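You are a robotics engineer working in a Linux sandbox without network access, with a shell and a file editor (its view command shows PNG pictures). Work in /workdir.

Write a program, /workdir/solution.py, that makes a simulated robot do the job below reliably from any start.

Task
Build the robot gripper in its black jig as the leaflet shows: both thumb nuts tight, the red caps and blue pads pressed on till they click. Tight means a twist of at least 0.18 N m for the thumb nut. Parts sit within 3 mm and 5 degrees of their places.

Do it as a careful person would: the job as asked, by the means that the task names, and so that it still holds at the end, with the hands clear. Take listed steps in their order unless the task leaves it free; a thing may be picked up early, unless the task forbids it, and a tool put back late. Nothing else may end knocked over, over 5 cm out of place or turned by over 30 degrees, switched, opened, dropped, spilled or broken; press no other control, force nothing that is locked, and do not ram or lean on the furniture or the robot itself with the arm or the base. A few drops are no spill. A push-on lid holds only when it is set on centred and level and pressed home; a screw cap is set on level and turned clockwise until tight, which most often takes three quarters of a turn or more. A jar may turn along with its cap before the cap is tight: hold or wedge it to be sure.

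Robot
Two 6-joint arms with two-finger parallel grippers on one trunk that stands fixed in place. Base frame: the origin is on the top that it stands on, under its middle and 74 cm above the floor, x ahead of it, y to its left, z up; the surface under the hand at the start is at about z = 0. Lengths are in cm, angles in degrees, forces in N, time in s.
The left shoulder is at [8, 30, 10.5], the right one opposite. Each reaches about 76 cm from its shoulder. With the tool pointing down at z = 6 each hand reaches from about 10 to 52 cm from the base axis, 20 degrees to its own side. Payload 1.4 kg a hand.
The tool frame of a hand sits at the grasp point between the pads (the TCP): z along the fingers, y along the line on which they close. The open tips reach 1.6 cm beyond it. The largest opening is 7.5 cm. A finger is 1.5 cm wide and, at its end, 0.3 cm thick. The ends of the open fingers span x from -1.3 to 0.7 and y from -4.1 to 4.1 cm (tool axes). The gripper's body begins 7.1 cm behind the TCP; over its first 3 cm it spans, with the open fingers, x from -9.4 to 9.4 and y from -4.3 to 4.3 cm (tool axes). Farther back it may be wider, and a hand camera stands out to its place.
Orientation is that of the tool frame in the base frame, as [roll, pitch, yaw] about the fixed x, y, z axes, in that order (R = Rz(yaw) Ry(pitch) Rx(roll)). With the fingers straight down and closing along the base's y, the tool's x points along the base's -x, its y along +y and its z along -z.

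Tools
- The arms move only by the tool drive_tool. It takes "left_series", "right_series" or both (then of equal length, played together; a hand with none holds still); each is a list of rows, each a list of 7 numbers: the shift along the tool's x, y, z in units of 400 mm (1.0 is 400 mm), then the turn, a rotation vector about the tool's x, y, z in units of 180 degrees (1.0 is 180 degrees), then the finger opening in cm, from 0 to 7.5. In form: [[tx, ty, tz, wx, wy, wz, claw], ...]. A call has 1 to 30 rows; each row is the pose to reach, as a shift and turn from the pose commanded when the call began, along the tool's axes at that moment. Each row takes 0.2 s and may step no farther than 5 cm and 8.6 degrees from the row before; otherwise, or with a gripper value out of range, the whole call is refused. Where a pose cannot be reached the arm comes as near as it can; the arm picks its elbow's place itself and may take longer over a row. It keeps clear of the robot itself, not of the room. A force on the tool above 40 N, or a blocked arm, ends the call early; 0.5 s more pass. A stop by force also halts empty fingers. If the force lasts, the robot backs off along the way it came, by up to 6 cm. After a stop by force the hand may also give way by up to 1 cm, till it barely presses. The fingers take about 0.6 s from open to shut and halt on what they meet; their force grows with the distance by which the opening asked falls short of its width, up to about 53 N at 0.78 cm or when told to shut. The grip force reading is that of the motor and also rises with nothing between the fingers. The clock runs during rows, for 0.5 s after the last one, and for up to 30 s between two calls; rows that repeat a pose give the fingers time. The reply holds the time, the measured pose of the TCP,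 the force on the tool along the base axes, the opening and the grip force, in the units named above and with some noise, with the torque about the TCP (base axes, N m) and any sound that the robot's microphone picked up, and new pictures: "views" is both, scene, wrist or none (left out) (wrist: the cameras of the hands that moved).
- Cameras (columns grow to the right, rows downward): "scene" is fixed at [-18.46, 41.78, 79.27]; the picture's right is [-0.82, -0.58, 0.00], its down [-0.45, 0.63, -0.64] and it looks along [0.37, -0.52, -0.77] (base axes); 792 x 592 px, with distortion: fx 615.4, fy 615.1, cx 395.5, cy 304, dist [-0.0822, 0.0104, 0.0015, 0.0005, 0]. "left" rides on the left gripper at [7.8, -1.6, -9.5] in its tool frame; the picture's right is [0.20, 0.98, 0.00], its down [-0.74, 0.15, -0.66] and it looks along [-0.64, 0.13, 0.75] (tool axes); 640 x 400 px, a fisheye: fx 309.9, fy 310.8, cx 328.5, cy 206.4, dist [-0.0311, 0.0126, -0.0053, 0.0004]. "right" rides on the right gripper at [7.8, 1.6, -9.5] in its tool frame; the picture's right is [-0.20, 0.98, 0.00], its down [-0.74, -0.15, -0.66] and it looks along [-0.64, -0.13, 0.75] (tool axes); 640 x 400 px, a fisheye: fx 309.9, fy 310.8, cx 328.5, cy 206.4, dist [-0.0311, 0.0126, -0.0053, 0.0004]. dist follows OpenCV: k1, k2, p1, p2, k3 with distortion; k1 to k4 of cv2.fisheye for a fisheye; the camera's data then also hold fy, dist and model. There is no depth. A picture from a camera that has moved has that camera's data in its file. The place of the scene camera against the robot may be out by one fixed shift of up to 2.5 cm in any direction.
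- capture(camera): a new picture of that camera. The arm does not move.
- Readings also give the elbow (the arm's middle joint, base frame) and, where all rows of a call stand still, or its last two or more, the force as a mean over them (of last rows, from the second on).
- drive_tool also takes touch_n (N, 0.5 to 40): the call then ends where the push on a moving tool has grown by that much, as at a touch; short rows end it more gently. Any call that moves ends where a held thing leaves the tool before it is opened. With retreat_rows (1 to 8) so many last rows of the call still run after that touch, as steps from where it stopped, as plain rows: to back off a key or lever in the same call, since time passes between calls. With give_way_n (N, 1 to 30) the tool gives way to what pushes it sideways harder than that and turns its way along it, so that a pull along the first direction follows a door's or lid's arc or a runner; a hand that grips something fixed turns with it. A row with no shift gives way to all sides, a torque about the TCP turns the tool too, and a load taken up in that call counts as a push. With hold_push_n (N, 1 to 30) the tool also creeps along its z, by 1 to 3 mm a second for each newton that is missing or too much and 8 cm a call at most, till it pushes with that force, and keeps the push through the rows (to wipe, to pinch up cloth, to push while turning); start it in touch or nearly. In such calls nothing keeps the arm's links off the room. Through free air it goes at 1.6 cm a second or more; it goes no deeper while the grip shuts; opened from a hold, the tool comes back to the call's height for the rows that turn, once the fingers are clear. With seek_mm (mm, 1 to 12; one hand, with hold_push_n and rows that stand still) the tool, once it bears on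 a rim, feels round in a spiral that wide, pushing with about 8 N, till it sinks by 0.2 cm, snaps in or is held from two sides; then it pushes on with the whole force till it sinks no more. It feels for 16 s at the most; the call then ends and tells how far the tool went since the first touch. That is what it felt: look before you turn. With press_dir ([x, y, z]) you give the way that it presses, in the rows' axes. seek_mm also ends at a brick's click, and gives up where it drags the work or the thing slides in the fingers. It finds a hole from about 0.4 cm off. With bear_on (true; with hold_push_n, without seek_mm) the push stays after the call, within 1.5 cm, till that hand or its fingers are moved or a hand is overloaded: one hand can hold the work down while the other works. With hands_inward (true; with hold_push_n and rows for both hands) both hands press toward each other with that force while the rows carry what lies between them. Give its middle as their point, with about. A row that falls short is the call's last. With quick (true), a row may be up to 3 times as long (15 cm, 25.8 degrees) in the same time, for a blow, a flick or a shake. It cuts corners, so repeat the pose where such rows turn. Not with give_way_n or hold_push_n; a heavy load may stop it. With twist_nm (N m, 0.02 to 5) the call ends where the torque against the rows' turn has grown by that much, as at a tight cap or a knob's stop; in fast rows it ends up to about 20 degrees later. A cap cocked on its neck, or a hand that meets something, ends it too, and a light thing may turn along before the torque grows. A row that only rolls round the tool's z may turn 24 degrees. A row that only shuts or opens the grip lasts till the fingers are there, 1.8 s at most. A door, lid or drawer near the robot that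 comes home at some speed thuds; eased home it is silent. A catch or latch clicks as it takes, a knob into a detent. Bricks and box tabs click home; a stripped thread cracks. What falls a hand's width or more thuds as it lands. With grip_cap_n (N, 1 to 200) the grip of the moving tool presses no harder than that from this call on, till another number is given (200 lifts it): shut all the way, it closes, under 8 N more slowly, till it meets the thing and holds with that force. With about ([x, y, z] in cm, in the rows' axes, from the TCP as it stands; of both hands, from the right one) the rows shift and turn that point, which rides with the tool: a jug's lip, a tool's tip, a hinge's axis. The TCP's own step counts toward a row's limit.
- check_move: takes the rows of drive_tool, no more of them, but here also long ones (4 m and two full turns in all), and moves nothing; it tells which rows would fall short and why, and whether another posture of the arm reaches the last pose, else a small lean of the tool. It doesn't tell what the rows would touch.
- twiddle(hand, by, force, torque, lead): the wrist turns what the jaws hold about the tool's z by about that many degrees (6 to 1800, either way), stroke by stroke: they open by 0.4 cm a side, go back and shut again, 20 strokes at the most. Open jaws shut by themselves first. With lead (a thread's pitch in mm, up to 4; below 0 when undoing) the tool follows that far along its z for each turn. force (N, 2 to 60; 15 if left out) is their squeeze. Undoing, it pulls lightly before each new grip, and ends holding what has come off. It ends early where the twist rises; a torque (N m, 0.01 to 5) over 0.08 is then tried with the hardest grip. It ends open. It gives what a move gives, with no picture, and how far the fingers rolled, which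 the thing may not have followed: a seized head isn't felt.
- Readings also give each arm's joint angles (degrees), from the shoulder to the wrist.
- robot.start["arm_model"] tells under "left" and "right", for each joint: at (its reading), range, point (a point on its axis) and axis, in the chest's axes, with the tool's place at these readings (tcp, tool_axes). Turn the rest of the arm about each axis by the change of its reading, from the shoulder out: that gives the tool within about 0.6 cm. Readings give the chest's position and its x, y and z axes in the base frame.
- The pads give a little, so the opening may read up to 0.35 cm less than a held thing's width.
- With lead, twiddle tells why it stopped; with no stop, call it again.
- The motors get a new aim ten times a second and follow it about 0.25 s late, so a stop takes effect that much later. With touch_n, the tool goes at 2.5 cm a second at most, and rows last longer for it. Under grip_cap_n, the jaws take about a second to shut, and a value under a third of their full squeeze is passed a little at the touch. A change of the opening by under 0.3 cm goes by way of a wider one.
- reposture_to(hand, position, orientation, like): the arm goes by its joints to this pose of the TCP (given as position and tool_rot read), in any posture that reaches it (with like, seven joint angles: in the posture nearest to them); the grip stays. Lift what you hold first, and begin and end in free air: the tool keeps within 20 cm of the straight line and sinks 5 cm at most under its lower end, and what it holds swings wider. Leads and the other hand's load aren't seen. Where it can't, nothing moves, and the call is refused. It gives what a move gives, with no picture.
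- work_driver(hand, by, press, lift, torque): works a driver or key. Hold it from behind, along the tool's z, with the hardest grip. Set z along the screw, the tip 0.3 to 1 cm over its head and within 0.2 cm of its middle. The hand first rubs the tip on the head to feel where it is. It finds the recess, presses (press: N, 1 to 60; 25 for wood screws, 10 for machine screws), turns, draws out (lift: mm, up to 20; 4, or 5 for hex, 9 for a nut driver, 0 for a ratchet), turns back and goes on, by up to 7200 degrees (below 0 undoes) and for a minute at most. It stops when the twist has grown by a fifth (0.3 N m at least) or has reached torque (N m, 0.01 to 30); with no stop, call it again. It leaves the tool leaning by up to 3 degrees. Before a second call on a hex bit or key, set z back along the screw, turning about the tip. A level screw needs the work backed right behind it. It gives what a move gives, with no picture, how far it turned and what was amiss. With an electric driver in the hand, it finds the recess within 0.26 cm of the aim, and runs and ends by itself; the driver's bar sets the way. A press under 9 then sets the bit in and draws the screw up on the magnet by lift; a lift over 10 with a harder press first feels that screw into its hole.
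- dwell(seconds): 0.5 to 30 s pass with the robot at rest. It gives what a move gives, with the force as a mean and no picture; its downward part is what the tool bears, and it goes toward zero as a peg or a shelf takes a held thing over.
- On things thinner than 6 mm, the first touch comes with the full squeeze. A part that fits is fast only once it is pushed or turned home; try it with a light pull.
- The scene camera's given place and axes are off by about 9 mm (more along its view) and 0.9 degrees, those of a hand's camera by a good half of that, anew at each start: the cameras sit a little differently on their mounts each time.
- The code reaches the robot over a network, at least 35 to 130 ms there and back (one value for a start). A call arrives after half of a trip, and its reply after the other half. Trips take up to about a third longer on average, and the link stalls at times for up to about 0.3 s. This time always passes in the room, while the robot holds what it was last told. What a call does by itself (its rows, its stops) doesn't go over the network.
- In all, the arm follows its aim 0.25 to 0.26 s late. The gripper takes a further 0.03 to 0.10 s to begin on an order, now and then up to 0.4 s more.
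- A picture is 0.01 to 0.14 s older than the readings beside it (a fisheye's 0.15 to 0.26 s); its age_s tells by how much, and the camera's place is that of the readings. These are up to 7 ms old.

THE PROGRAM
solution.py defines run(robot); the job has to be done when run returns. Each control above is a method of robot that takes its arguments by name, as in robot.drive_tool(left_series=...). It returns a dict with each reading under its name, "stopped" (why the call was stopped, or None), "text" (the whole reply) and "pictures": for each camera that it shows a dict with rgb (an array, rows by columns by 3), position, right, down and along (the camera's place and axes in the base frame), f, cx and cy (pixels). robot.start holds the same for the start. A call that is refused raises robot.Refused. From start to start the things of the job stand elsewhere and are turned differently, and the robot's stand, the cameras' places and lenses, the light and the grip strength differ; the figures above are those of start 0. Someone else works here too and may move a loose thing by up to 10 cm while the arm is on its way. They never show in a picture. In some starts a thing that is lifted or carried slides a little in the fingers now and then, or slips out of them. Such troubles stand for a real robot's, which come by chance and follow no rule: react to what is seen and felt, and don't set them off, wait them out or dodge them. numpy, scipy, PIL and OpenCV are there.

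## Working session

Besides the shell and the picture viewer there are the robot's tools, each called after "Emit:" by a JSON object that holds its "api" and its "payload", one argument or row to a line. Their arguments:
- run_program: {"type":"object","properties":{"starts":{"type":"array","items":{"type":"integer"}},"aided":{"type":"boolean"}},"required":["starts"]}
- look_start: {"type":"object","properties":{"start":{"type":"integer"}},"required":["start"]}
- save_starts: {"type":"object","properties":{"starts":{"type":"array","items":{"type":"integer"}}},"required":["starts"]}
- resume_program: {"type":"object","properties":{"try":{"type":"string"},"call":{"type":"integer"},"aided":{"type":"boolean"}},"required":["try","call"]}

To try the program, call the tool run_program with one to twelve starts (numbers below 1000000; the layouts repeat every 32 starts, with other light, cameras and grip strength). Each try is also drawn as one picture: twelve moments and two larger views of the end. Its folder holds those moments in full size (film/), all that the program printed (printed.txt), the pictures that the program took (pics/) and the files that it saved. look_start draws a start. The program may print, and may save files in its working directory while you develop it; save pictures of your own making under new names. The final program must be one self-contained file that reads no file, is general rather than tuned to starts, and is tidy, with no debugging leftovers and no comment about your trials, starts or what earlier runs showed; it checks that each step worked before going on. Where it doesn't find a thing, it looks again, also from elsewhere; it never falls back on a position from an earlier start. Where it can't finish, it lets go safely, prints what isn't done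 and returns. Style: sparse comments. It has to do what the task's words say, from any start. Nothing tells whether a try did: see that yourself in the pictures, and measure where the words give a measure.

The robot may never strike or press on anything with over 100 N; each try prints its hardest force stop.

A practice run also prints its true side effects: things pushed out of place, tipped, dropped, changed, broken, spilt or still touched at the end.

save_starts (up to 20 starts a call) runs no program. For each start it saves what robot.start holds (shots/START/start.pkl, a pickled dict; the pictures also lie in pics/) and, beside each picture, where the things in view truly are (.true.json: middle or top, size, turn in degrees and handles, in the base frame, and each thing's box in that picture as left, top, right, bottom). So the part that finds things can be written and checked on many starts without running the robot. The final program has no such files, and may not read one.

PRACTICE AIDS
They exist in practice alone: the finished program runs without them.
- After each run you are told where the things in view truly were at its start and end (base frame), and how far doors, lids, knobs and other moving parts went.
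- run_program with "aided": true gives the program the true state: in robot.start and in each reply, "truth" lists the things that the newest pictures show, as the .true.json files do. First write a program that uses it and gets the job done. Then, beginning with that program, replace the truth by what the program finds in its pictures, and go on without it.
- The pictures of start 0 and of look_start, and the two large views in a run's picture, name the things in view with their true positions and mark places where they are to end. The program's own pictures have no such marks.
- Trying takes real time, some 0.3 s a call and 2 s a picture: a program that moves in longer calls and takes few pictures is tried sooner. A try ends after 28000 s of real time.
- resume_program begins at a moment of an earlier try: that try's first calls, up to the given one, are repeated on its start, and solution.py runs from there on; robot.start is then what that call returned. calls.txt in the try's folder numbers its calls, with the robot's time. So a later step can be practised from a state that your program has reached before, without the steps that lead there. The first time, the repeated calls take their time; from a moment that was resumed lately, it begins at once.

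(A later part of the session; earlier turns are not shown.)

```bash
cd /workdir && cat src/j_handle.py
```

```text
# ---------------------------------------------------------------- handling parts

GIVE = 0.09    # how far the arm yields to each newton
PINCH = shift(z=TIP - 0.35)


def nearest_twin(kind, pose, like):
    if GRIPS[kind][0][1] is None:
        return pose @ turn(2, yaw_of(like) - yaw_of(pose))
    return min(twins(kind, pose), key=lambda twin: abs(wrap(yaw_of(twin) - yaw_of(like))))


def lowest_tip(arm):
    return apply(arm.tool, [(x, y * (arm.width / 2 + 0.2), TIP) for x in (-0.6, 0.6) for y in (-1, 1)])[:, 2].min()


class Handler(Scout):
    """Fetches parts, by way of a free spot on the table where no single grasp will do."""

    def stock(self, kind):
        return [t for t in self.bench.loose if t.kind == kind]

    def any_way_up(self, part):
        return [t for t in self.bench.loose if PART[t.kind] == part]

    def seatings(self, kind, seat):
        """The arms and grasps with which a part can be left at this seat, the easiest first."""
        fallen = [t for t in self.any_way_up(kind) if t.perched]
        for least in (1.2, 0.5, 0.1):
            found = [(2 * put[0] + grasp.cost, arm, grasp) for grasp, arm in product(grasps(kind), self.arms)
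                     if grasp.fits() and (put := to_leave(arm, grasp, seat, fallen, least))]
            if found:
                return sorted(found, key=lambda way: way[0])
        raise Trouble("the place of the %s is out of reach" % kind)

    def onward(self, kind, seatings):
        """The arms and grasps for a part's next step: to its seat, or nearer upright if it has tumbled."""
        return [(grasp.cost, arm, grasp) for grasp in grasps(kind) for arm in self.arms] if kind in TUMBLES else seatings

    def direct_ways(self, things, seatings, gone=None):
        """Ways to carry one of these things straight to its seat: cost, arm, grasp and thing."""
        ways = []
        for cost, arm, grasp in seatings:
            if ways and min(ways)[0] < cost + 1.5:
                break
            for thing in things:
                take = to_take(arm, grasp, thing.pose, [thing, gone])
                if take:
                    extra = arm.resting / 2 + 9 * (thing.quality < 0.5)
                    ways.append((cost + take[0] + extra, len(ways), arm, grasp, thing))
        return sorted(ways)

    def rough_ways(self, things):
        """Ways to get hold of one of these things at all."""
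        ways = []
        for least in (0.7, 0.1):
            for grasp in grasps(things[0].kind, True):
                if len(ways) > 12 and min(ways)[0] < grasp.cost + 2.5 or len(ways) > 80:
                    break
                for arm, thing in product(self.arms, things):
                    take = to_take(arm, grasp, thing.pose, [thing], least)
                    if take:
                        ways.append((take[0] + grasp.cost, len(ways), arm, grasp, thing))
            if ways:
                break
        return sorted(ways)

    def sight(self, view, thing):
        """Finds a thing anew under the hovering hand, and trims the arm to the table there."""
        if thing.racked:
            return self.sight_pin(view, thing)
        if thing.kind not in TUMBLES:
            self.bench.last_seen = thing.points.mean(0)
        view.find_parts()
        tumbler = thing.shape.small and PART[thing.kind] in self.bench.upset
        seen = view.identify(thing) if tumbler else self.find_again(view, thing)
        self.bench.loose[:] = [t for t in self.bench.loose if t is not thing]
        if seen is None or PART[seen.kind] != "pin" and (seen.fit.support < 0.6 or seen.quality < 0.42):
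            raise Trouble("the %s is not where it was" % thing.kind)
        print(" seen %.2f %.2f" % (seen.quality, seen.fit.support), end="")  #DBG
        view.note(seen, surely=True)
        if seen.kind != thing.kind:
            raise Trouble("the %s turns out to be a %s" % (thing.kind, seen.kind))
        if seen.perched: print(" perched", to_vec(seen.pose), end="")  #DBG
        view.arm.trim = np.eye(4) if seen.perched else seen.pose @ inv(view.camera @ seen.fit.pose)
        return seen

    def find_again(self, view, thing):
        spot = thing.points.mean(0)
        parts = ("left finger", "right finger") if "finger" in thing.kind else (PART[thing.kind],)
        kinds = sorted({thing.kind}.union(*map(self.bench.kinds_of, parts)))
        seen = likeliest([view.search(kind, spot) for kind in kinds] + [view.fit_loose(thing.kind, thing.pose)])
        around = [self.bench.jig] + [t for t in self.bench.near(spot, 8) if norm(t.centre - thing.centre) > 1.5]
        if thing.perched or not thing.shape.small and gap_to(around, thing.shape, thing.pose) < 1.5:
            level = seen and not seen.raised
            lifts = [0] if level else (0, 0.6, -0.6) if thing.perched else (0, 0.7, 1.4)
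            free = likeliest(view.fit_loose(thing.kind, shift(z=z) @ thing.pose, True) for z in lifts)
            seen = free if free and (not seen or free.quality > seen.quality + (0.08 if level else -0.05)) else seen
        return seen

    def sight_pin(self, view, pin):
        self.bench.loose[:] = [t for t in self.bench.loose if not t.racked]
        if not self.stock("rack"):
            raise Trouble("the rack is not where it was")
        rack = self.sight(view, max(self.stock("rack"), key=lambda t: t.quality))
        pins = [t for t in self.bench.loose if t.racked]
        pin = min(pins, key=lambda t: norm(t.pose[:3, 3] - pin.pose[:3, 3]), default=pin)
        camera = view.arm.trim @ view.camera
        fit = Fit(view.picture, pin.shape, inv(camera) @ pin.pose, sure(0.08, 0.08, 0.03, 1, 1, 0.1),
                  view.blockers()[:1] + [(rack.shape, rack.fit.pose, -0.02)], (5, 3))
        print(" pin %.2f" % fit.support, end="")  #DBG
        if fit.support > 0.45:
            pin.pose = flat(*apply(camera @ fit.pose, (0, 0, 2.4))[:2], 0, pin.pose[2, 3])
        return pin

    def look_for(self, part, count):
        """Searches round the place where a part was last seen, then everywhere, until so many are known."""
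        spot, wanted = self.bench.last_seen, [part] * count
        cells = np.vstack([self.table_cells(), [(x, y, 5.5) for x, y in product(range(-9, 10, 3), repeat=2)]])
        for reach in (13, 24, 200):
            near = cells[norm((cells - spot)[:, :2], axis=1) < reach]
            weights = np.ones(len(near))
            for arm in sorted(self.arms, key=lambda a: norm(a.foot - spot) + 15 * a.resting):
                if self.missing(wanted):
                    self.park(arm.other)
                    for view in self.survey(arm, near, weights, wanted):
                        if self.missing(wanted):
                            view.find_fallen(part, near)
            found = sorted(self.any_way_up(part), key=lambda t: -t.quality)
            if len(found) >= count:
                self.bench.loose[:] = [t for t in self.bench.loose if t not in found[count:] or t.kind == part]
                return
        self.bench.upset.add(part)
        self.bench.emptied.clear()
        for rack in self.stock("rack") * (part == "pin"):
            self.bench.fill_rack(rack)
        raise Lost("no %s is to be found" % part)

    def touch_down(self, arm):
        """Feels for the table with the fingertips and trims the arm's height to it."""
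        if arm.move(shift(z=0.45 - lowest_tip(arm)) @ arm.tool) and lowest_tip(arm) > 1:
            raise Trouble("the hand cannot get down to the table")
        arm.press(3)
        print(" touch %.2f" % lowest_tip(arm), end="")  #DBG
        if abs(lowest_tip(arm)) > 0.55:
            raise Trouble("a fingertip landed on something")
        arm.trim = shift(z=-lowest_tip(arm)) @ arm.trim
        arm.rise(3 * GIVE + 0.1)

    def pick(self, arm, grasp, thing):
        kind, upright = thing.kind, thing.kind == "pin"
        print("\n%s %s p%d r%d s%d w%.1f" % (kind, arm.name, grasp.pitch, grasp.roll, grasp.skew, grasp.width), thing.centre[:2].round(), end="")  #DBG
        self.park(arm.other)
        aimed = twin_of(to_take(arm, grasp, thing.pose, [thing], 1.2) or to_take(arm, grasp, thing.pose, [thing], 0.05))
        self.bench.failed.append(aimed @ grasp.tool)
        arm.travel(backed(aimed @ grasp.tool, HOVER, upright), grasp.wide, look=True)
        thing = self.sight(View(arm), thing)
        pose = nearest_twin(kind, thing.pose, aimed)
        tool, hover = pose @ grasp.tool, arm.tool
        self.bench.failed.pop()
        if norm(to_vec(inv(aimed) @ pose) / (1, 1, 1, 8, 8, 20 if kind in TUMBLES else 8)) > 1.2:
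            raise Trouble("the %s lies otherwise than was thought" % kind)
        room = strain(arm, tool, grasp.wide, [thing], 2, upright, 0.05, 0.02)
        self.bench.failed.append(tool)
        if not room:
            raise Trouble("there is no room for the hand")
        try:
            arm.settle(backed(tool, 1.9, upright), 0.12)
            self.take_hold(arm, grasp, thing, tool)
            self.bench.failed.pop()
        finally:
            if not arm.held:
                arm.grip(grasp.wide)
            arm.rise(2.0 if upright or thing.perched else 0.7)
            arm.move(hover)

    def take_hold(self, arm, grasp, thing, tool):
        low = grasp.tips < 1 and not thing.perched
        if low:
            arm.move(backed(tool, 0.45 - grasp.tips, False))
            self.touch_down(arm)
        arm.settle(tool, 0.1, 4)
        if grasp.roll:
            narrow = max(grasp.width + 0.4, (grasp.wide + grasp.width) / 2 - 0.3)
            arm.move(shift(z=(narrow - grasp.wide) / 2 * abs(tool[2, 1])) @ tool, opening=narrow)
            if low:
                arm.press(2)
                arm.rise(GIVE)
        slip = to_vec(inv(tool) @ arm.tool) * (1, 0, not grasp.roll, 0, 1, 0)
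        if grasp.roll or grasp.skew:
            arm.grip(0, grip_cap_n=8)
        arm.grip(0, grip_cap_n=200)
        print(" width %.2f" % arm.width, end="")  #DBG
        if thing.racked:
            self.bench.emptied.append(thing.pose[:3, 3])
            self.bench.loose[:] = [t for t in self.bench.loose if t is not thing]
        if not -0.4 < arm.width - grasp.width < (1.0 if grasp.skew or grasp.roll else 0.2):
            raise Trouble("the jaws missed the %s" % thing.kind)
        self.bench.loose[:] = [t for t in self.bench.loose if t is not thing]
        arm.held = Thing(thing.kind, inv(grasp.square @ from_vec(slip)))
        arm.held.width = grasp.width

    def feel_held(self, view, margin=0.06):
        """Finds how the held part lies between the jaws; returns the angle by which it has swung there."""
        arm, held = view.arm, view.arm.held
        back, jaws, slack = inv(arm.mount), view.blockers()[:1], carried(PINCH, held.pose)

        def fit(slide, swing, *sigmas):
            start = back @ PINCH @ shift(z=slide) @ turn(1, swing) @ inv(PINCH) @ held.pose
            prior = np.linalg.inv(slack @ np.diag(np.square(sigmas)) @ slack.T)
            return Fit(view.picture, held.shape, start, prior, jaws, (8, 5, 3, 2), back @ held.pose)

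        firm = fit(0, 0, 0.12, 0.04, 0.1, 0.6, 1.0, 0.6)
        slid = max((fit(z, a, 0.2, 0.05, 0.4, 0.8, 12, 0.8) for z in (0, 0.4) for a in (0, -10, 10, -22, 22)),
                   key=lambda f: f.support * f.seen)
        best = slid if slid.support > firm.support + margin and slid.seen > 0.8 * firm.seen else firm
        moved = to_vec(inv(PINCH) @ arm.mount @ best.pose @ inv(held.pose) @ PINCH)
        print(" held %.2f %.2f" % (firm.support, slid.support), moved[[0, 2, 4]], end="")  #DBG
        held.pose = arm.mount @ best.pose
        return moved[4]

    def free_spot(self, arm, grasp, thing, origin, seatings):
        """A pose on the table where this grasp can leave a thing, if possible one from which it gets on."""
        cells, others = self.table_cells(), [t for t in self.bench.loose if t is not thing] + [self.bench.jig]
        others.append(Thing("feet", self.cal.stand, shape=FEET))
        shape, onward = SHAPES[grasp.result], self.onward(grasp.result, seatings)
        free = np.min([t.distance(cells) for t in others] + [self.bench.distance(cells) - 3], 0)
        spots = cells[(free > min(shape.radius, 4) + 1) & (cells[:, 1] > -25)]
        awkward = np.maximum(abs(cdist(spots[:, :2], [a.foot[:2] for a in self.arms]) - 30) - 8, 0)
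        awkward = awkward[:, arm.index] + awkward[:, [a.index for _, a, _ in onward[:9]]].min(1)
        order = np.argsort(awkward + 0.3 * norm(spots - origin, axis=1) + self.rng.uniform(0, 6, len(spots)))
        options = []
        for spot in spots[np.r_[np.repeat(order[:40], 4), order[40:160]]]:
            pose = flat(*spot[:2], self.rng.uniform(0, 360)) @ shift(*-shape.centre[:2])
            near = [t for t in others if norm(t.centre - spot) < t.shape.radius + shape.radius + 3]
            put = gap_to(near, shape, pose) > 1.6 and to_leave(arm, grasp, pose, but=[thing])
            if put:
                ways = self.direct_ways([Thing(grasp.result, pose, 1.0)], onward, thing)
                options.append((put[0] + (ways[0][0] if ways else 99), put[1]))
                if sum(cost < 99 for cost, _ in options) > 5:
                    break
        if not options:
            raise Trouble("no free spot for the %s" % thing.kind)
        return easiest(options)

    def put_down(self, arm, grasp, pose):
        held = arm.held
        print("\n  put down", grasp.result, pose[:2, 3].round(), end="")  #DBG
        arm.travel(shift(z=HOVER) @ pose @ grasp.leave, look=True)
        view = View(arm)
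        view.find_parts()
        if gap_to(self.bench.loose, SHAPES[grasp.result], pose) < 0.7:
            raise Trouble("the spot for the %s is taken" % held.kind)
        self.feel_held(view, 0.16 if held.kind in TUMBLES else 0.06)
        tool = pose @ grasp.tilt @ inv(held.pose)
        if any(arm.solve(shift(z=z) @ tool, 1) is None for z in (0, HOVER)):
            tool = pose @ grasp.leave
        arm.move(shift(z=1.5) @ tool)
        arm.move(shift(z=0.6) @ tool)
        arm.press(3, 8)
        arm.rise(2 * GIVE)
        print(" left", to_vec(inv(pose @ grasp.tilt) @ arm.tool @ held.pose), end="")  #DBG
        self.bench.loose.append(Thing(grasp.result, on_table(arm.tool @ held.pose @ inv(grasp.tilt)), 0.55))
        self.bench.last_seen = pose[:3, 3]
        self.let_go(arm, max(grasp.free, arm.width + 1))

    def set_aside(self, arm, grasp, seatings):
        """Empties the hand: at a free spot if one can be reached, else gently where it is."""
        for _ in range(4):
            with suppress(Trouble):
                if arm.held:
                    self.put_down(arm, grasp, self.free_spot(arm, grasp, arm.held, arm.tool[:3, 3], seatings)[1])
        if arm.held:
            self.bench.last_seen = arm.tool[:3, 3] * (1, 1, 0)
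            arm.press(3, 30)
            self.let_go(arm, grasp.free)

    def let_go(self, arm, opening):
        arm.held = None
        arm.grip(opening)
        arm.rise(HOVER)

    def relay(self, things, seatings):
        """Moves one of these things to a spot from which it can be carried straight to its seat."""
        plans = []
        for cost, _, arm, grasp, thing in self.rough_ways(things)[:8]:
            with suppress(Trouble):
                onward, pose = self.free_spot(arm, grasp, thing, thing.centre, seatings)
                plans.append((cost + onward / 2, arm, grasp, thing, pose))
                if onward < 99:
                    break
        if not plans:
            self.bench.loose[:] = [t for t in self.bench.loose if t not in things]
            raise Trouble("the %s cannot be reached" % things[0].kind)
        _, arm, grasp, thing, pose = easiest(plans)
        try:
            self.pick(arm, grasp, thing)
            self.put_down(arm, grasp, pose)
        finally:
            self.set_aside(arm, grasp, seatings)

    def way_to(self, kind, seatings):
        """The arm, grasp and thing for the next step with a part of this kind; a fallen one goes first."""
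        for _ in range(3):
            things = [t for t in self.stock(kind) if t.perched or kind == "pin" and not t.racked] or self.stock(kind)
            if self.bench.dropped or not things:
                raise Trouble("the %s has to be looked for" % kind)
            ways = self.direct_ways(things, self.onward(kind, seatings))
            if ways:
                return ways[0][2:]
            self.relay(things, seatings)
        raise Trouble("the %s cannot be brought to its place" % kind)

    def gather(self, part, count, seatings):
        """Finds a part that has fallen or is not known, and stands it up if it has tumbled."""
        dropped, self.bench.dropped = self.bench.dropped, False
        if dropped or not self.any_way_up(part):
            self.look_for(part, count if dropped else 1)
        for kind in TUMBLES:
            if PART[kind] == part and self.stock(kind):
                arm, grasp, thing = self.way_to(kind, seatings)
                try:
                    self.pick(arm, grasp, thing)
                finally:
                    self.set_aside(arm, grasp, seatings)
```

```bash
cd /workdir && cat src/k_build.py
```

```text
# ---------------------------------------------------------------- the job

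# How far above its seat a part first meets what it goes onto.
ENTRY = {"palm": 0.6, "left finger": 0.85, "right finger": 0.85, "pin": 1.0, "link": 2.3, "cover": 1.65,
         "nut": 0.4, "pad": 1.3, "cap": 0.9}
COUNTS = {"palm": 1, "left finger": 1, "right finger": 1, "pin": 4, "link": 4, "cover": 1, "nut": 2, "pad": 2, "cap": 4}
# Pushes tried in turn: force, wiggle, and how high a part may then stand and yet be home.
PUSHES = (4, 0, 0.11), (3, 0.5, 0.13), (12, 0, 0.18), (4, 0.8, 0.22)
START_PUSHES = (4, 0, 0.45), (3, 0.5, 0.45), (9, 0, 0.45), (4, 0.8, 0.45)
SNAP_PUSHES = (12, 0, -9), (6, 0.5, -9), (16, 0, -9), (6, 0.8, -9), (22, 0, 0.1)
ASTRAY = 0.27    # a hand that is pushed this far aside has missed the seat
THREAD = 0.48    # how far a nut goes down as it is turned
LEAD = 0.1
TIGHT = 0.40     # the twist aimed at; the readings are a tenth or so out


class NutHand:
    """Turns a nut about its stud in strokes, over the span of yaws that the arm has there."""

    WIDE = 3.3

    def __init__(self, arm, nut):
        self.arm, self.nut, self.sunk = arm, nut, 0.0
        out = nut.pose[:2, 3] - arm.foot[:2]
        yaws = deg(np.arctan2(out[1], out[0])) + np.arange(-125, 126, 5)
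        runs, count = ndimage.label([bool(strain(arm, self.at(a), self.WIDE, arm.bench.built, 1.5)) for a in yaws])
        span = yaws[runs == 1 + np.argmax(np.bincount(runs)[1:])] if count else [0]
        self.first, self.last = min(span[-1], span[0] + 205), span[0]

    def at(self, yaw, above=0.0):
        x, y, z = self.nut.pose[:3, 3]
        return flat(x, y, yaw, max(z - self.sunk, JIG[2, 3] + 3.25) + above) @ grasps("nut")[0].square

    def sweep(self, end, above=0.0, **how):
        start = self.last - 40 + (yaw_of(self.arm.tool @ DOWN) - self.last + 40) % 360
        way = [self.arm.solve(self.at(a, above), 0.3) for a in np.linspace(start, end, int(abs(end - start) / 4) + 2)[1:]]
        if any(q is None for q in way):
            raise Trouble("the nut is out of reach")
        return self.arm.play(way, **how)

    def nip_up(self):
        """Turns on in small steps; returns the twist that was last held."""
        arm, twists = self.arm, [0.0, 0.0]
        way = [arm.solve(self.at(a), -9) for a in np.arange(self.first, max(self.last, self.first - 120), -5)]
        for step in np.diff(way, axis=0):
            arm.play([arm.q + step])
            twists.append(arm.reply[arm.name + "_torque"][2])
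            if min(twists[-2:]) >= TIGHT:
                break
        print(" nip", np.array(twists[2:]), arm.heard, end="")  #DBG
        return min(twists[-2:])

    def screw_down(self):
        arm, snug, twist, turned = self.arm, False, 0.0, 0.0
        self.sweep(self.first, 1.4)
        while twist < TIGHT and turned < 9 * 360:
            arm.settle(self.at(self.first), 0.1, 3)
            arm.grip(0, grip_cap_n=200 if snug else 28)
            if abs(arm.width - 2.45) > 0.3:
                raise Trouble("the jaws missed the nut")
            turned += self.first - self.last
            self.sunk = LEAD * turned / 400
            if snug:
                twist = self.nip_up()
                snug = twist > TIGHT / 2
            else:
                snug = bool(self.sweep(self.last, twist_nm=0.15)) or arm.reply[arm.name + "_torque"][2] > 0.16
            print(" %d" % turned, end="")  #DBG
            arm.grip(self.WIDE)
            if twist < TIGHT:
                self.sweep(self.first)
        return twist


class Builder(Handler):
    def part(self, kind, n=0):
        return [t for t in self.bench.built if t.kind == kind][n]

    def post(self, n):
        return self.part(("right finger", "left finger")[n % 2]).pose @ shift(*both(POSTS)[n])

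    def seat(self, kind, n):
        """Where the nth part of a kind is set, given how the earlier ones lie."""
        if kind == "palm":
            return JIG @ shift(0, PALM_Y)
        if "finger" in kind:
            return JIG @ shift(*both([KNUCKLE])[kind == "left finger"])
        palm = self.part("palm").pose
        if kind == "pin":
            return palm @ shift(*both(HOLES)[n], 0.35)
        if kind == "link":
            a, b = self.part("pin", n).pose[:2, 3], self.post(n)[:2, 3]
            return flat(*(a + b) / 2, deg(np.arctan2(*(b - a)[::-1])) - 90, palm[2, 3] + 1.4)
        if kind == "cover":
            return palm @ shift(z=2.42)
        if kind == "nut":
            return palm @ shift(*both([STUD])[n], 3.25 + THREAD)
        return self.post(n) @ (shift(0, BLADE_Y, 0.6) if kind == "pad" else shift(z=2.4))

    def sight_jig(self, view, on_it=()):
        fit = view.learn_jig(on_it)
        view.arm.trim = JIG @ inv(view.camera @ fit.pose) if fit else np.eye(4)
        print(" jig %.2f" % fit.support if fit else " NOJIG", end="")  #DBG

    def push_home(self, arm, tool):
        """Presses the held part onto its seat, wiggling it if it catches; returns whether it went home."""
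        kind, arm.heard, aside = arm.held.kind, "", (0, 0)
        for pushes in (START_PUSHES, SNAP_PUSHES) if kind in ("pad", "cap") else (PUSHES,):
            for force, wiggle, leeway in pushes:
                rows = 30 if wiggle else int(6 + 3 * np.clip(arm.tool[2, 3] - tool[2, 3], 0, 3))
                stop = arm.press(force, rows, wiggle, aside) not in (None, SHORT)
                print(" %d/%.1f" % (force, wiggle), arm.tool[:3, 3] - tool[:3, 3], arm.heard, end="")  #DBG
                *aside, sunk = tool[:3, 3] - arm.tool[:3, 3]
                clicked = pushes is not PUSHES and "snap" in arm.heard
                astray = norm(aside) > ASTRAY * (1 + (pushes is SNAP_PUSHES))
                home = clicked or not astray and -sunk < leeway * min(1 + ENTRY[kind] / 3, 1.5)
                if home or stop or astray:
                    break
            if clicked or not home:
                break
        arm.rise(GIVE * (force - 1) * (not stop))
        return home

    def insert(self, arm, grasp, seat):
        """Brings the held part into its seat; returns the tool's pose there."""
        held, entry = arm.held, ENTRY[arm.held.kind]
        hover = entry + 1.1 + held.shape.radius / 5
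        aimed = twin_of(to_leave(arm, grasp, seat, (), 0.05))
        arm.travel(shift(z=hover) @ aimed @ inv(held.pose), look=True)
        for attempt in range(4):
            view = View(arm)
            swung = self.feel_held(view, 0.16 if held.kind == "pin" and not attempt else 0.06)
            self.sight_jig(view)
            tool = aimed @ inv(held.pose)
            if not strain(arm, tool, grasp.free, (), hover, True, 0.02):
                raise Trouble("the %s lies askew in the hand" % held.kind)
            if abs(swung) < 5 or attempt > 1:
                arm.creep(shift(z=entry) @ tool)
                if self.push_home(arm, tool):
                    return tool
                arm.rise(hover - (arm.tool[2, 3] - tool[2, 3]))
            arm.move(shift(z=hover) @ tool, look=True)
        self.bench.failed.append(tool)
        raise Trouble("the %s does not go into its place" % held.kind)

    def inspect(self, view, thing):
        """Notes just how a part lies in or over its seat; returns whether it is home."""
        self.sight_jig(view, [thing])
        camera, blockers = view.arm.trim @ view.camera, view.blockers(self.bench.built, 0.05)
        seen, long = inv(camera) @ thing.pose, thing.shape.radius > 3
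        home = Fit(view.picture, thing.shape, seen, sure(0.12, 0.12, 0.03, 0.4, 0.4, 1.6), blockers, (6, 3, 2))
        prior = sure(0.3, 0.3, 0.4, 5, 5, 4) if long else sure(0.08, 0.08, 0.4, 2, 2, 2)
        off = max((Fit(view.picture, thing.shape, seen @ shift(z=z * ENTRY[thing.kind]), prior, blockers, (8, 5, 3, 2))
                   for z in (0.2, 0.5, 1)), key=lambda fit: fit.support)
        good = home.support > max(0.45, off.support - 0.1)
        print(" check %.2f %.2f %.0f" % (home.support, off.support, home.seen), to_vec(inv(seen) @ home.pose)[[0, 1, 5]], "" if good else to_vec(inv(seen) @ off.pose), end="")  #DBG
        pose = camera @ (home if good else off).pose
        thing.pose = flat(*pose[:2, 3], yaw_of(pose), thing.pose[2, 3]) if good else pose
        thing.quality = max(home.support, off.support)
        return good

    def take_back(self, arm, held, tool):
        """Grips a part again that has not gone home, and lifts it off."""
        arm.settle(shift(z=2) @ tool, 0.12)
        arm.settle(tool, 0.1, 4)
        arm.grip(0)
        if abs(arm.width - held.width) > 0.35:
            self.let_go(arm, held.width + 0.9)
            raise Trouble("the jaws missed the %s" % held.kind)
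        arm.held = held
        arm.rise(ENTRY[held.kind] + 1.5)

    def deliver(self, arm, grasp, seat):
        """Inserts the held part. One that slips out over its seat may have dropped onto it, and counts for now."""
        held = arm.held
        try:
            return self.insert(arm, grasp, seat)
        except Trouble:
            if arm.held or norm((arm.tool @ held.pose - seat)[:2, 3]) > 4:
                raise
            return twin_of(to_leave(arm, grasp, seat, (), 0.05)) @ inv(held.pose)

    def install(self, kind, n):
        seat = self.seat(kind, n)
        self.gather(kind, COUNTS[kind] - n, self.seatings(kind, seat))
        seatings = self.seatings(kind, seat)
        arm, grasp, thing = self.way_to(kind, seatings)
        try:
            self.pick(arm, grasp, thing)
            for attempt in range(3):
                held, thing = arm.held, Thing(kind, seat)
                tool, arm.held = self.deliver(arm, grasp, seat), None
                arm.grip(grasp.free)
                arm.move(shift(z=HOVER) @ tool, look=True)
                home = self.inspect(View(arm), thing) or "snap" in arm.heard
                if self.bench.dropped and not home and thing.quality < 0.6:
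                    raise Trouble("the %s fell beside its place" % kind)
                if (home or attempt == 2) and not self.bench.dropped:
                    thing.pose = thing.pose if abs(thing.pose[2, 3] - seat[2, 3]) < 1e-6 else seat
                    return self.bench.built.append(thing)
                pinch = apply(inv(seat) @ tool, PINCH[:3, 3])
                self.take_back(arm, held, shift(*apply(thing.pose, pinch) - apply(seat, pinch)) @ tool)
                self.bench.dropped = False
            raise Trouble("the %s keeps slipping" % kind)
        except Trouble:
            self.set_aside(arm, grasp, seatings)
            raise

    def tighten(self, n):
        nut = self.part("nut", n)
        hand = max((NutHand(arm, nut) for arm in self.arms), key=lambda h: min(h.first - h.last, 150) - 40 * h.arm.resting)
        arm = hand.arm
        print("\ntighten", arm.name, hand.first - hand.last, end="")  #DBG
        if hand.first - hand.last < 30:
            raise Trouble("the nut cannot be turned")
        self.park(arm.other)
        arm.travel(hand.at(hand.first - 30, 1.4), hand.WIDE, look=True)
        self.sight_jig(View(arm))
        try:
            twist = hand.screw_down()
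        finally:
            arm.grip(hand.WIDE, grip_cap_n=200)
            arm.rise(2.5, look=True)
        view = View(arm)
        self.sight_jig(view)
        seated = shift(z=self.part("palm").pose[2, 3] + 3.25 - nut.pose[2, 3]) @ nut.pose
        seen = inv(arm.trim @ view.camera) @ seated
        prior = sure(0.05, 0.05, 0.4, 0.5, 0.5, 0.1)
        fits = [Fit(view.picture, nut.shape, seen @ shift(z=z), prior, view.blockers(), (5, 3)) for z in (0, THREAD)]
        height = (inv(seen) @ max(fits, key=lambda f: f.support).pose)[2, 3]
        print(" twist %.2f height %.2f %.2f %.2f" % (twist, height, fits[0].support, fits[1].support), end="")  #DBG
        nut.pose = shift(z=np.clip(height, 0, THREAD)) @ seated
        if twist < TIGHT or height > 0.6 * THREAD:
            raise Trouble("the nut is not down and tight")

    def persist(self, step, *what):
        self.bench.failed.clear()
        patience = 14
        while True:
            try:
                return step(*what)
            except Trouble as trouble:
                print(" TROUBLE", trouble, end="")  #DBG
                patience -= 4 if isinstance(trouble, Lost) else 1
                if patience <= 0:
                    raise

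    def build(self, steps):
        """Works through the list of steps, taking each off it once it is done."""
        while steps:
            kind, n = steps[0]
            self.persist(self.tighten, n) if kind == "tight nut" else self.persist(self.install, kind, n)
            steps.pop(0)
            checkpoint(self, kind)  #DBG

    def stand_back(self):
        for arm in self.arms:
            with suppress(Trouble):
                self.park(arm)


def leaflet_steps():
    steps = []
    for kind, count in COUNTS.items():
        for n in range(count):
            steps += [(kind, n)] + [("tight nut", n)] * (kind == "nut")
    return steps
```

```bash
cd /workdir && cat src/f_arms.py
```

```text
# ---------------------------------------------------------------- the bench and the arms

TIP = 1.45     # how far the fingertips reach beyond the TCP
ALOFT = 6.6    # whatever travels stays this high over the table
OPEN = 7.5
SHORT = "out of reach"    # how a reply tells of a row that fell short

# Balls round the arm: link, centre and radius. The first seven lie next to its foot.
LINK_BALLS = np.array([
    (0, 0, 0, -6, 4.2), (0, 1.5, 0, 0, 4.8), *((1, 0, 0, z, 3.8) for z in (6, 11, 16)), (1, 0, 0, 21, 4.8),
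    (1, 0, 0, 26.4, 5.3), (2, 4, 0, 5, 5), *((2, x, 0, 6, 3.5) for x in (10, 15, 20)), (2, 24.5, 0, 6, 4.3),
    (3, 4, 0, -6, 4), (4, 0, 0, 0, 4), (6, -4.4, 0, -12, 3.8), (6, 8.5, -1.6, -10.3, 2.3), (6, 3, 0, -12.5, 2.5),
    *((6, x, y, -7.6, 2.2) for x in (-9, -6, -3, -0.8) for y in (-2.4, 2.4))])
JAW_BALLS = np.array([*((x, 1.3, -5.8, 1.5) for x in (-9.3, -6.5, -3.5, -0.6)), (-4.3, 0.8, -4, 1.1),
                      (-2.2, 0.5, -2.2, 1.0), (-0.4, 0.7, -3, 1.2), (-0.4, 0.2, -0.6, 0.9), (0, 0.1, 0.8, 0.65)])
POLE_BALLS = np.array([(0, 0, 2, 5.3), (0, 0, 7, 4.3), *((-z / 3, 0, 7 + z, 3) for z in range(4, 60, 4))])
FEET = Shape(0.6).prism(rounded(2.4, 9.6, 20, 40, 0), -9, 0.6).prism(rounded(2.4, 9.6, -40, -20, 0), -9, 0.6).done()


class Trouble(Exception):
    """A step did not work out; it may be tried again."""


class Lost(Trouble):
    """A part was looked for everywhere, in vain."""


class Thing:
    perched = False     # whether it lies on other things rather than flat on the table
    racked = False      # whether it is a pin in the rack

    def __init__(self, kind, pose, quality=0.0, shape=None):
        self.kind, self.shape, self.pose, self.quality = kind, shape or SHAPES[kind], pose, quality

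    @property
    def centre(self):
        return apply(self.pose, self.shape.centre)

    @property
    def points(self):
        return apply(self.pose, self.shape.points)

    def distance(self, points):
        return self.shape.distance(apply(inv(self.pose), points))


class Bench:
    """What stands where, in the jig's frame with z = 0 on the table."""

    FREE = np.array([(-52, -32), (52, 37)])     # where parts are looked for
    BOUNDS = (Shape().prism(rounded(55, 99, -99, 99, 0), -9, 99, drawn=False)
              .prism(rounded(-199, 99, 39, 99, 0), -9, 99, drawn=False)
              .prism(rounded(-199, -50.3, 13.7, 99, 0), -9, 8.2, drawn=False)
              .prism(rounded(-199, -51.3, 16.5, 99, 0), -9, 12, drawn=False).done())

    def __init__(self):
        self.loose, self.built, self.last_seen = [], [], np.zeros(3)
        self.emptied, self.failed = [], []      # slots of the rack; poses of the hand that came to nothing
        self.dropped, self.upset = False, set()     # whether a part has just fallen; parts that may lie any way up
        self.jig = Thing("jig", JIG)
        self.leaflet = Thing("leaflet", flat(-1, 17.5), shape=leaflet_shape(29.0))    # kept wide until it has been seen

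    def fill_rack(self, rack):
        """Takes a pin to stand in each slot that is not known to be empty."""
        slots = [rack.pose @ shift((k - 1.5) * PITCH, 0, 0.4) for k in range(4)]
        pins = [Thing("pin", s, 1.0) for s in slots if all(norm(s[:3, 3] - e) > 0.8 for e in self.emptied)]
        for pin in pins:
            pin.racked = True
        self.loose[:] = [t for t in self.loose if not t.racked] + pins

    def expects(self, kind):
        return PART[kind] in self.upset or kind not in TUMBLES and kind != "pin"

    def kinds_of(self, part):
        return [kind for kind in PART if PART[kind] == part and self.expects(kind)]

    def distance(self, points):
        return np.minimum(self.BOUNDS.distance(points), self.leaflet.distance(points))

    def screens(self, point):
        """What may hide a part that lies by the jig."""
        return [t for t in (self.jig, *self.built) if t.distance([point])[0] < 4]

    def near(self, point, reach, but=()):
        return [t for t in self.loose + self.built if t not in but and norm(t.centre - point) < reach + t.shape.radius]


def gap_to(others, shape, pose):
    """How far a shape at this pose stays from the other things."""
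    gaps = [9.0]
    for thing in others:
        between = inv(thing.pose) @ pose
        gaps += [thing.shape.distance(apply(between, shape.p)).min(),
                 shape.distance(apply(inv(between), thing.shape.p)).min()]
    return min(gaps)


class Arm:
    """Moves one arm by true poses in the jig's frame."""

    def __init__(self, robot, index, cal, bench):
        self.robot, self.index, self.cal, self.bench = robot, index, cal, bench
        self.name, self.chain = ("left", "right")[index], cal.chains[index]
        self.lens = Lens(robot.start["pictures"][self.name])
        self.other = self.held = None   # `held` is a Thing posed in the tool's frame
        self.opening, self.trim, self.lash, self.heard = OPEN, np.eye(4), np.zeros(6), ""
        self.bare = np.zeros(2)         # the table's colour in this hand's camera
        self.q = self.rest = self.chain.ik(read_pose(robot.start, self.name))
        self.note(robot.start)

    def note(self, reply):
        self.reply, self.reading = reply, read_pose(reply, self.name)
        self.width = reply[self.name + "_grip_width"]
        q = self.chain.ik(self.reading)
        self.lash, self.q = np.clip(self.lash + (q - self.q) / 0.15, -1, 1), q

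    @property
    def tool(self):
        return self.trim @ self.cal.tool(self.index, self.q, self.lash)

    @property
    def mount(self):
        return self.cal.mounts[self.index]

    @property
    def foot(self):
        return apply(self.cal.feet[self.index], self.chain.base)

    @property
    def resting(self):
        return abs(self.q - self.rest).max() < 8

    def solve(self, tool, slack=2.5):
        q = self.cal.joints_for(self.index, inv(self.trim) @ tool, self.lash)
        return q if self.chain.slack(q) >= slack else None

    # -- keeping clear

    def balls(self, q, opening, held=None):
        frames = self.cal.feet[self.index] @ self.chain.frames(q + self.cal.own(self.index)[:6])
        f = frames[LINK_BALLS[:, 0].astype(int)]
        centres = LINK_BALLS[:, 1:4] * (1, 1 - 2 * self.index, 1)
        links = np.c_[np.einsum("nij,nj->ni", f[:, :3, :3], centres) + f[:, :3, 3], LINK_BALLS[:, 4]]
        jaw = JAW_BALLS + (0, opening / 2, 0, 0)
        hand = [jaw, jaw * (1, -1, 1, 1)]
        if held:
            points = apply(held.pose, held.shape.points[::max(1, len(held.shape.points) // 24)])
            points[:, 2] += 0.25 * abs(points[:, 0])    # it may swing in the jaws
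            hand.append(np.c_[points, np.full(len(points), 0.1)])
        hand = np.vstack(hand)
        return np.vstack([links, np.c_[apply(frames[-1], hand[:, :3]), hand[:, 3]]])

    def surroundings(self, other_q=None):
        pole = np.c_[apply(self.cal.stand, POLE_BALLS[:, :3]), POLE_BALLS[:, 3]]
        other = self.other.balls(self.other.q if other_q is None else other_q, self.other.width)
        other[4:7, 3] += 1, 2.5, 3    # the controller gives the elbow a wide berth
        return np.vstack([pole, other])

    def room(self, q, opening, held, around):
        """The arm's least distance from the room and the robot, and the height of its hand."""
        balls = self.balls(q, opening, held)
        own, hand, moving = balls[:7], balls[13:], balls[2:]
        gaps = [(self.bench.distance(moving[:, :3]) - moving[:, 3]).min(),
                (FEET.distance(apply(inv(self.cal.stand), hand[:, :3]) - (0, 0, 4.2)) - hand[:, 3]).min()]
        gaps += [(cdist(a[:, :3], b[:, :3]) - a[:, 3:] - b[:, 3]).min() for a, b in ((moving, around), (hand, own))]
        gaps.append((hand[0, :2] - own[0, :2]) @ (own[1, :2] - own[0, :2]) / 1.5 - 4)    # the wrist stays ahead of the foot
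        return min(gaps), (hand[:, 2] - hand[:, 3]).min()

    def sees(self, q, points):
        """How clearly, from 0 to 1, the hand's camera would show points of the table from these joints."""
        tool = self.cal.tool(self.index, q, self.lash)
        camera = tool @ self.mount
        eye, seen = camera[:3, 3], apply(inv(camera), points)
        ranges = norm(seen, axis=1)
        i = np.flatnonzero(self.lens.shows(self.lens.project(seen), 8) & (ranges < 44) & (eye[2] > 0.4 * ranges))
        blockers = [(jaw_shape(round(self.width, 1)), tool, 0.3), (FEET, self.cal.stand, 0.3)]
        blockers += [(t.shape, t.pose, 0.5) for t in (self.bench.leaflet, self.bench.jig, *self.bench.built)]
        blockers += [(self.held.shape, tool @ self.held.pose, 0.3)] if self.held else []
        for shape, pose, margin in blockers:
            i = i[~shape.hides(apply(inv(pose), eye), apply(inv(pose), points[i]), margin)]
        balls = np.vstack([self.surroundings(), self.balls(q, OPEN)[:7]])
        rays, centres = (points[i] - eye) / ranges[i, None], balls[:, :3] - eye
        ahead = rays @ centres.T
        along = np.clip(ahead, 0, ranges[i, None])
        i = i[((centres ** 2).sum(1) - 2 * along * ahead + along ** 2 > balls[:, 3] ** 2).all(1)]
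        return np.isin(np.arange(len(points)), i) * np.clip(45 * eye[2] / ranges ** 2 - 0.2, 0.1, 0.93)

    def aloft(self, tool, opening, held, around, margin=0.8):
        """Joints that put the hand at travelling height over this pose, leaning it if need be."""
        out = tool[:3, 3] - self.foot
        across = np.array([out[1], -out[0], 0]) / np.hypot(*out[:2])
        for lean in (0, 6, 12, 18, 25, 33):
            T = shift(*tool[:3, 3]) @ from_vec(np.r_[0, 0, 0, lean * across]) @ shift(*-tool[:3, 3]) @ tool
            q = self.solve(T)
            if q is not None:
                q = self.solve(shift(z=max(0, ALOFT + 0.6 - self.room(q, opening, held, around)[1])) @ T)
            if q is not None and self.room(q, opening, held, around)[0] >= margin:
                return q
        return None

    def ease(self, q, opening, around):
        """Small steps of the joints that take the arm away from whatever it is close to."""
        def comfort(q):
            room, height = self.room(q, opening, self.held, around)
            return min(room, 2.5) + min(height, ALOFT) - 9 * (self.chain.slack(q) < 2)
        way = [q]
        while len(way) < 9 and comfort(way[-1]) < 2.2 + ALOFT:
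            q = max(way[-1] + 2.5 * np.vstack([np.eye(6), -np.eye(6)]), key=comfort)
            if comfort(q) < comfort(way[-1]) + 0.05:
                break
            way.append(q)
        return way

    def route(self, start, end, opening):
        """Joint waypoints from start to end that keep the arm clear and aloft."""
        around, rng = self.surroundings(), np.random.default_rng(0)
        (*leave, start), (*arrive, end) = (self.ease(q, opening, around) for q in (start, end))
        ends = np.array([self.room(q, opening, self.held, around) for q in (start, end)])
        least = np.minimum(ends.min(0) - 0.2, (2.0, ALOFT))

        def clear(a, b):
            steps = rng.permutation(np.linspace(0, 1, int(abs(b - a) @ (1, 1, 1, 0.6, 0.5, 0.3) / 4) + 3)[1:])
            return all((self.room(a + t * (b - a), opening, self.held, around) >= least).all() for t in steps)

        if clear(start, end):
            return [*leave, start, end, *arrive[::-1]]
        trees = [[start]], [[end]]    # clear ways that lead out from either end
        for attempt in range(400):
            scatter = rng.normal(size=6) * (3, 6, 6, 6, 2, 4) * min(1 + attempt / 30, 5)
            scatter[1] -= min(4 + attempt / 3, 30)
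            via = start + rng.uniform(0, 1, 6) * (end - start) + scatter
            via, reached = np.clip(via, self.chain.low + (3, 3, 30, 3, 3, 3), self.chain.high - 3), []
            for tree in trees if clear(via, via) else ():
                nearest = sorted(tree[1:], key=lambda way: norm(way[-1] - via) + 10 * len(way))[:2]
                reached.append(next((way + [via] for way in tree[:1] + nearest if clear(way[-1], via)), None))
                tree += filter(None, reached[-1:])
            if reached and all(reached):
                return [*leave, *reached[0], *reached[1][-2::-1], *arrive[::-1]]
        raise Trouble("no clear way for the %s arm" % self.name)

    # -- moving

    def drive(self, poses, opening=None, look=False, **how):
        """Plays poses, given as the readings would have them; returns why it stopped early, if it did."""
        self.opening = self.opening if opening is None else float(np.clip(opening, 0, OPEN))
        poses, origin = list(poses) + [poses[-1]] * 2 * look, self.reading
        while poses:
            part, poses = poses[:30], poses[30:]
            rows = [[*map(float, to_vec(inv(origin) @ T) / (40, 40, 40, 180, 180, 180)), self.opening] for T in part]
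            views = "wrist" if look and not poses else "none"
            try:
                reply = self.robot.drive_tool(**{self.name + "_series": rows}, views=views, **how)
            except self.robot.Refused as refusal:
                raise Trouble(str(refusal))
            self.note(reply)
            self.other.note(reply)
            self.heard += "".join(line for line in reply["text"].splitlines() if line.startswith("heard"))
            origin, stop = part[-1], reply["stopped"] or SHORT * (SHORT in reply["text"])
            if stop: print("\n   [stop %s]" % stop[:110], end="")  #DBG
            if self.held and self.width < self.held.width - 0.45:
                row = np.argmin([norm(to_vec(inv(T) @ self.reading)) for T in part])
                earlier = self.cal.tool(self.index, self.chain.ik(part[max(row - 4, 0)]), self.lash)
                kind, self.held = PART[self.held.kind], None
                self.bench.last_seen, self.bench.dropped = earlier[:3, 3] * (1, 1, 0), True
                self.bench.upset.add(kind)
                print("\n   [LOST", self.bench.last_seen, self.tool[2, 3], self.width, self.heard, end="]")  #DBG
                raise Trouble("the %s slipped out of the hand" % kind)
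            if stop:
                return stop
        return None

    def play(self, way, speed=4.0, **how):
        """Goes through joint waypoints at `speed` cm a row, easing in and out."""
        dense = [self.q]
        for q in way:
            dense += list(np.linspace(dense[-1], q, int(abs(q - dense[-1]).max() / 3) + 2)[1:])
        poses = [self.chain.fk(q) for q in dense]
        steps = np.array([to_vec(inv(a) @ b) for a, b in zip(poses, poses[1:])])
        clock = np.r_[0, np.cumsum(np.maximum(norm(steps[:, :3], axis=1) / speed, norm(steps[:, 3:], axis=1) / 7.2) + 1e-9)]
        rows = int(np.ceil(clock[-1])) + (clock[-1] > 1.5)
        pace = np.ones(rows)
        pace[[0, -1]] = 0.5 if rows > 2 else 1
        ticks = np.cumsum(pace) / pace.sum() * clock[-1]
        path = np.array([np.interp(ticks, clock, column) for column in np.transpose(dense)]).T
        stop = self.drive([self.chain.fk(q) for q in path], **how)
        for q in [] if stop else dense:
            self.lash = np.where(abs(path[-1] - q) > 0.8, np.sign(path[-1] - q), self.lash)
        return stop

    def line(self, start, end):
        step = to_vec(inv(start) @ end)
        way = [self.solve(start @ from_vec(t * step), 0.5) for t in np.linspace(0, 1, int(norm(step[:3])) + 2)[1:]]
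        if any(q is None for q in way):
            raise Trouble("out of the %s arm's reach" % self.name)
        return way

    def move(self, tool, speed=1.5, **how):
        return self.play(self.line(self.tool, tool), speed, **how)

    def settle(self, tool, within=0.05, tries=6):
        """Nudges the soft arm until it stands at this pose; height matters least."""
        for _ in range(tries):
            now = self.tool
            off, askew = now[:3, 3] - tool[:3, 3], norm(to_vec(inv(tool) @ now)[3:])
            if norm(off[:2]) < within and abs(off[2]) < 0.15 and askew < 10 * within:
                return True
            self.move(tool)
        return False

    def creep(self, tool, heights=(1.0, 0.7, 0.45, 0.25, 0.1)):
        """Comes down to just over this pose in steps, so that the joints' friction keeps to one side."""
        for attempt in range(3):
            for height in heights:
                off = self.tool[:2, 3] - tool[:2, 3]
                self.move(shift(*off * (norm(off) < 0.04), height) @ tool)
            print(" creep", self.tool[:3, 3] - tool[:3, 3], end="")  #DBG
            if norm(self.tool[:2, 3] - tool[:2, 3]) < 0.07 + 0.02 * attempt:
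                return

    def press(self, force, rows=5, wiggle=0.0, aside=(0, 0)):
        """Sinks straight down until it bears on something with this force, circling if asked to."""
        t = np.linspace(0, 1, rows)
        circling = wiggle * np.interp(t, (0, 0.1, 0.8, 0.95), (0, 0.6, 1, 0)) * heading(3 * 360 * t)
        return self.drive([shift(*xy + aside) @ self.reading for xy in circling.T], hold_push_n=force,
                          press_dir=[*map(float, -self.tool[2, :3])])

    def rise(self, height, **how):
        return self.drive([shift(z=height * t) @ self.reading for t in np.linspace(0, 1, int(abs(height)) + 2)[1:]], **how)

    def grip(self, opening, **how):
        return self.drive([self.reading] * 2, opening, **how)

    def travel(self, tool, opening=None, look=False):
        """Rises, goes round whatever is in the way and comes down to this pose."""
        self.trim = np.eye(4)
        width = self.width if self.held or opening is None else max(self.width, opening)
        around, last = self.surroundings(), self.solve(tool, 0.5)
        margin = min(self.room(self.q, width, self.held, around)[0] - 0.5, 0)
        up, over = self.aloft(self.tool, width, self.held, around, margin), self.aloft(tool, width, self.held, around, 0)
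        if last is None:
            raise Trouble("out of the %s arm's reach" % self.name)
        up, over = self.q if up is None else up, last if over is None else over
        stop = self.play([*self.route(up, over, width), last], opening=opening, look=look)
        if stop:
            raise Trouble(stop)
```

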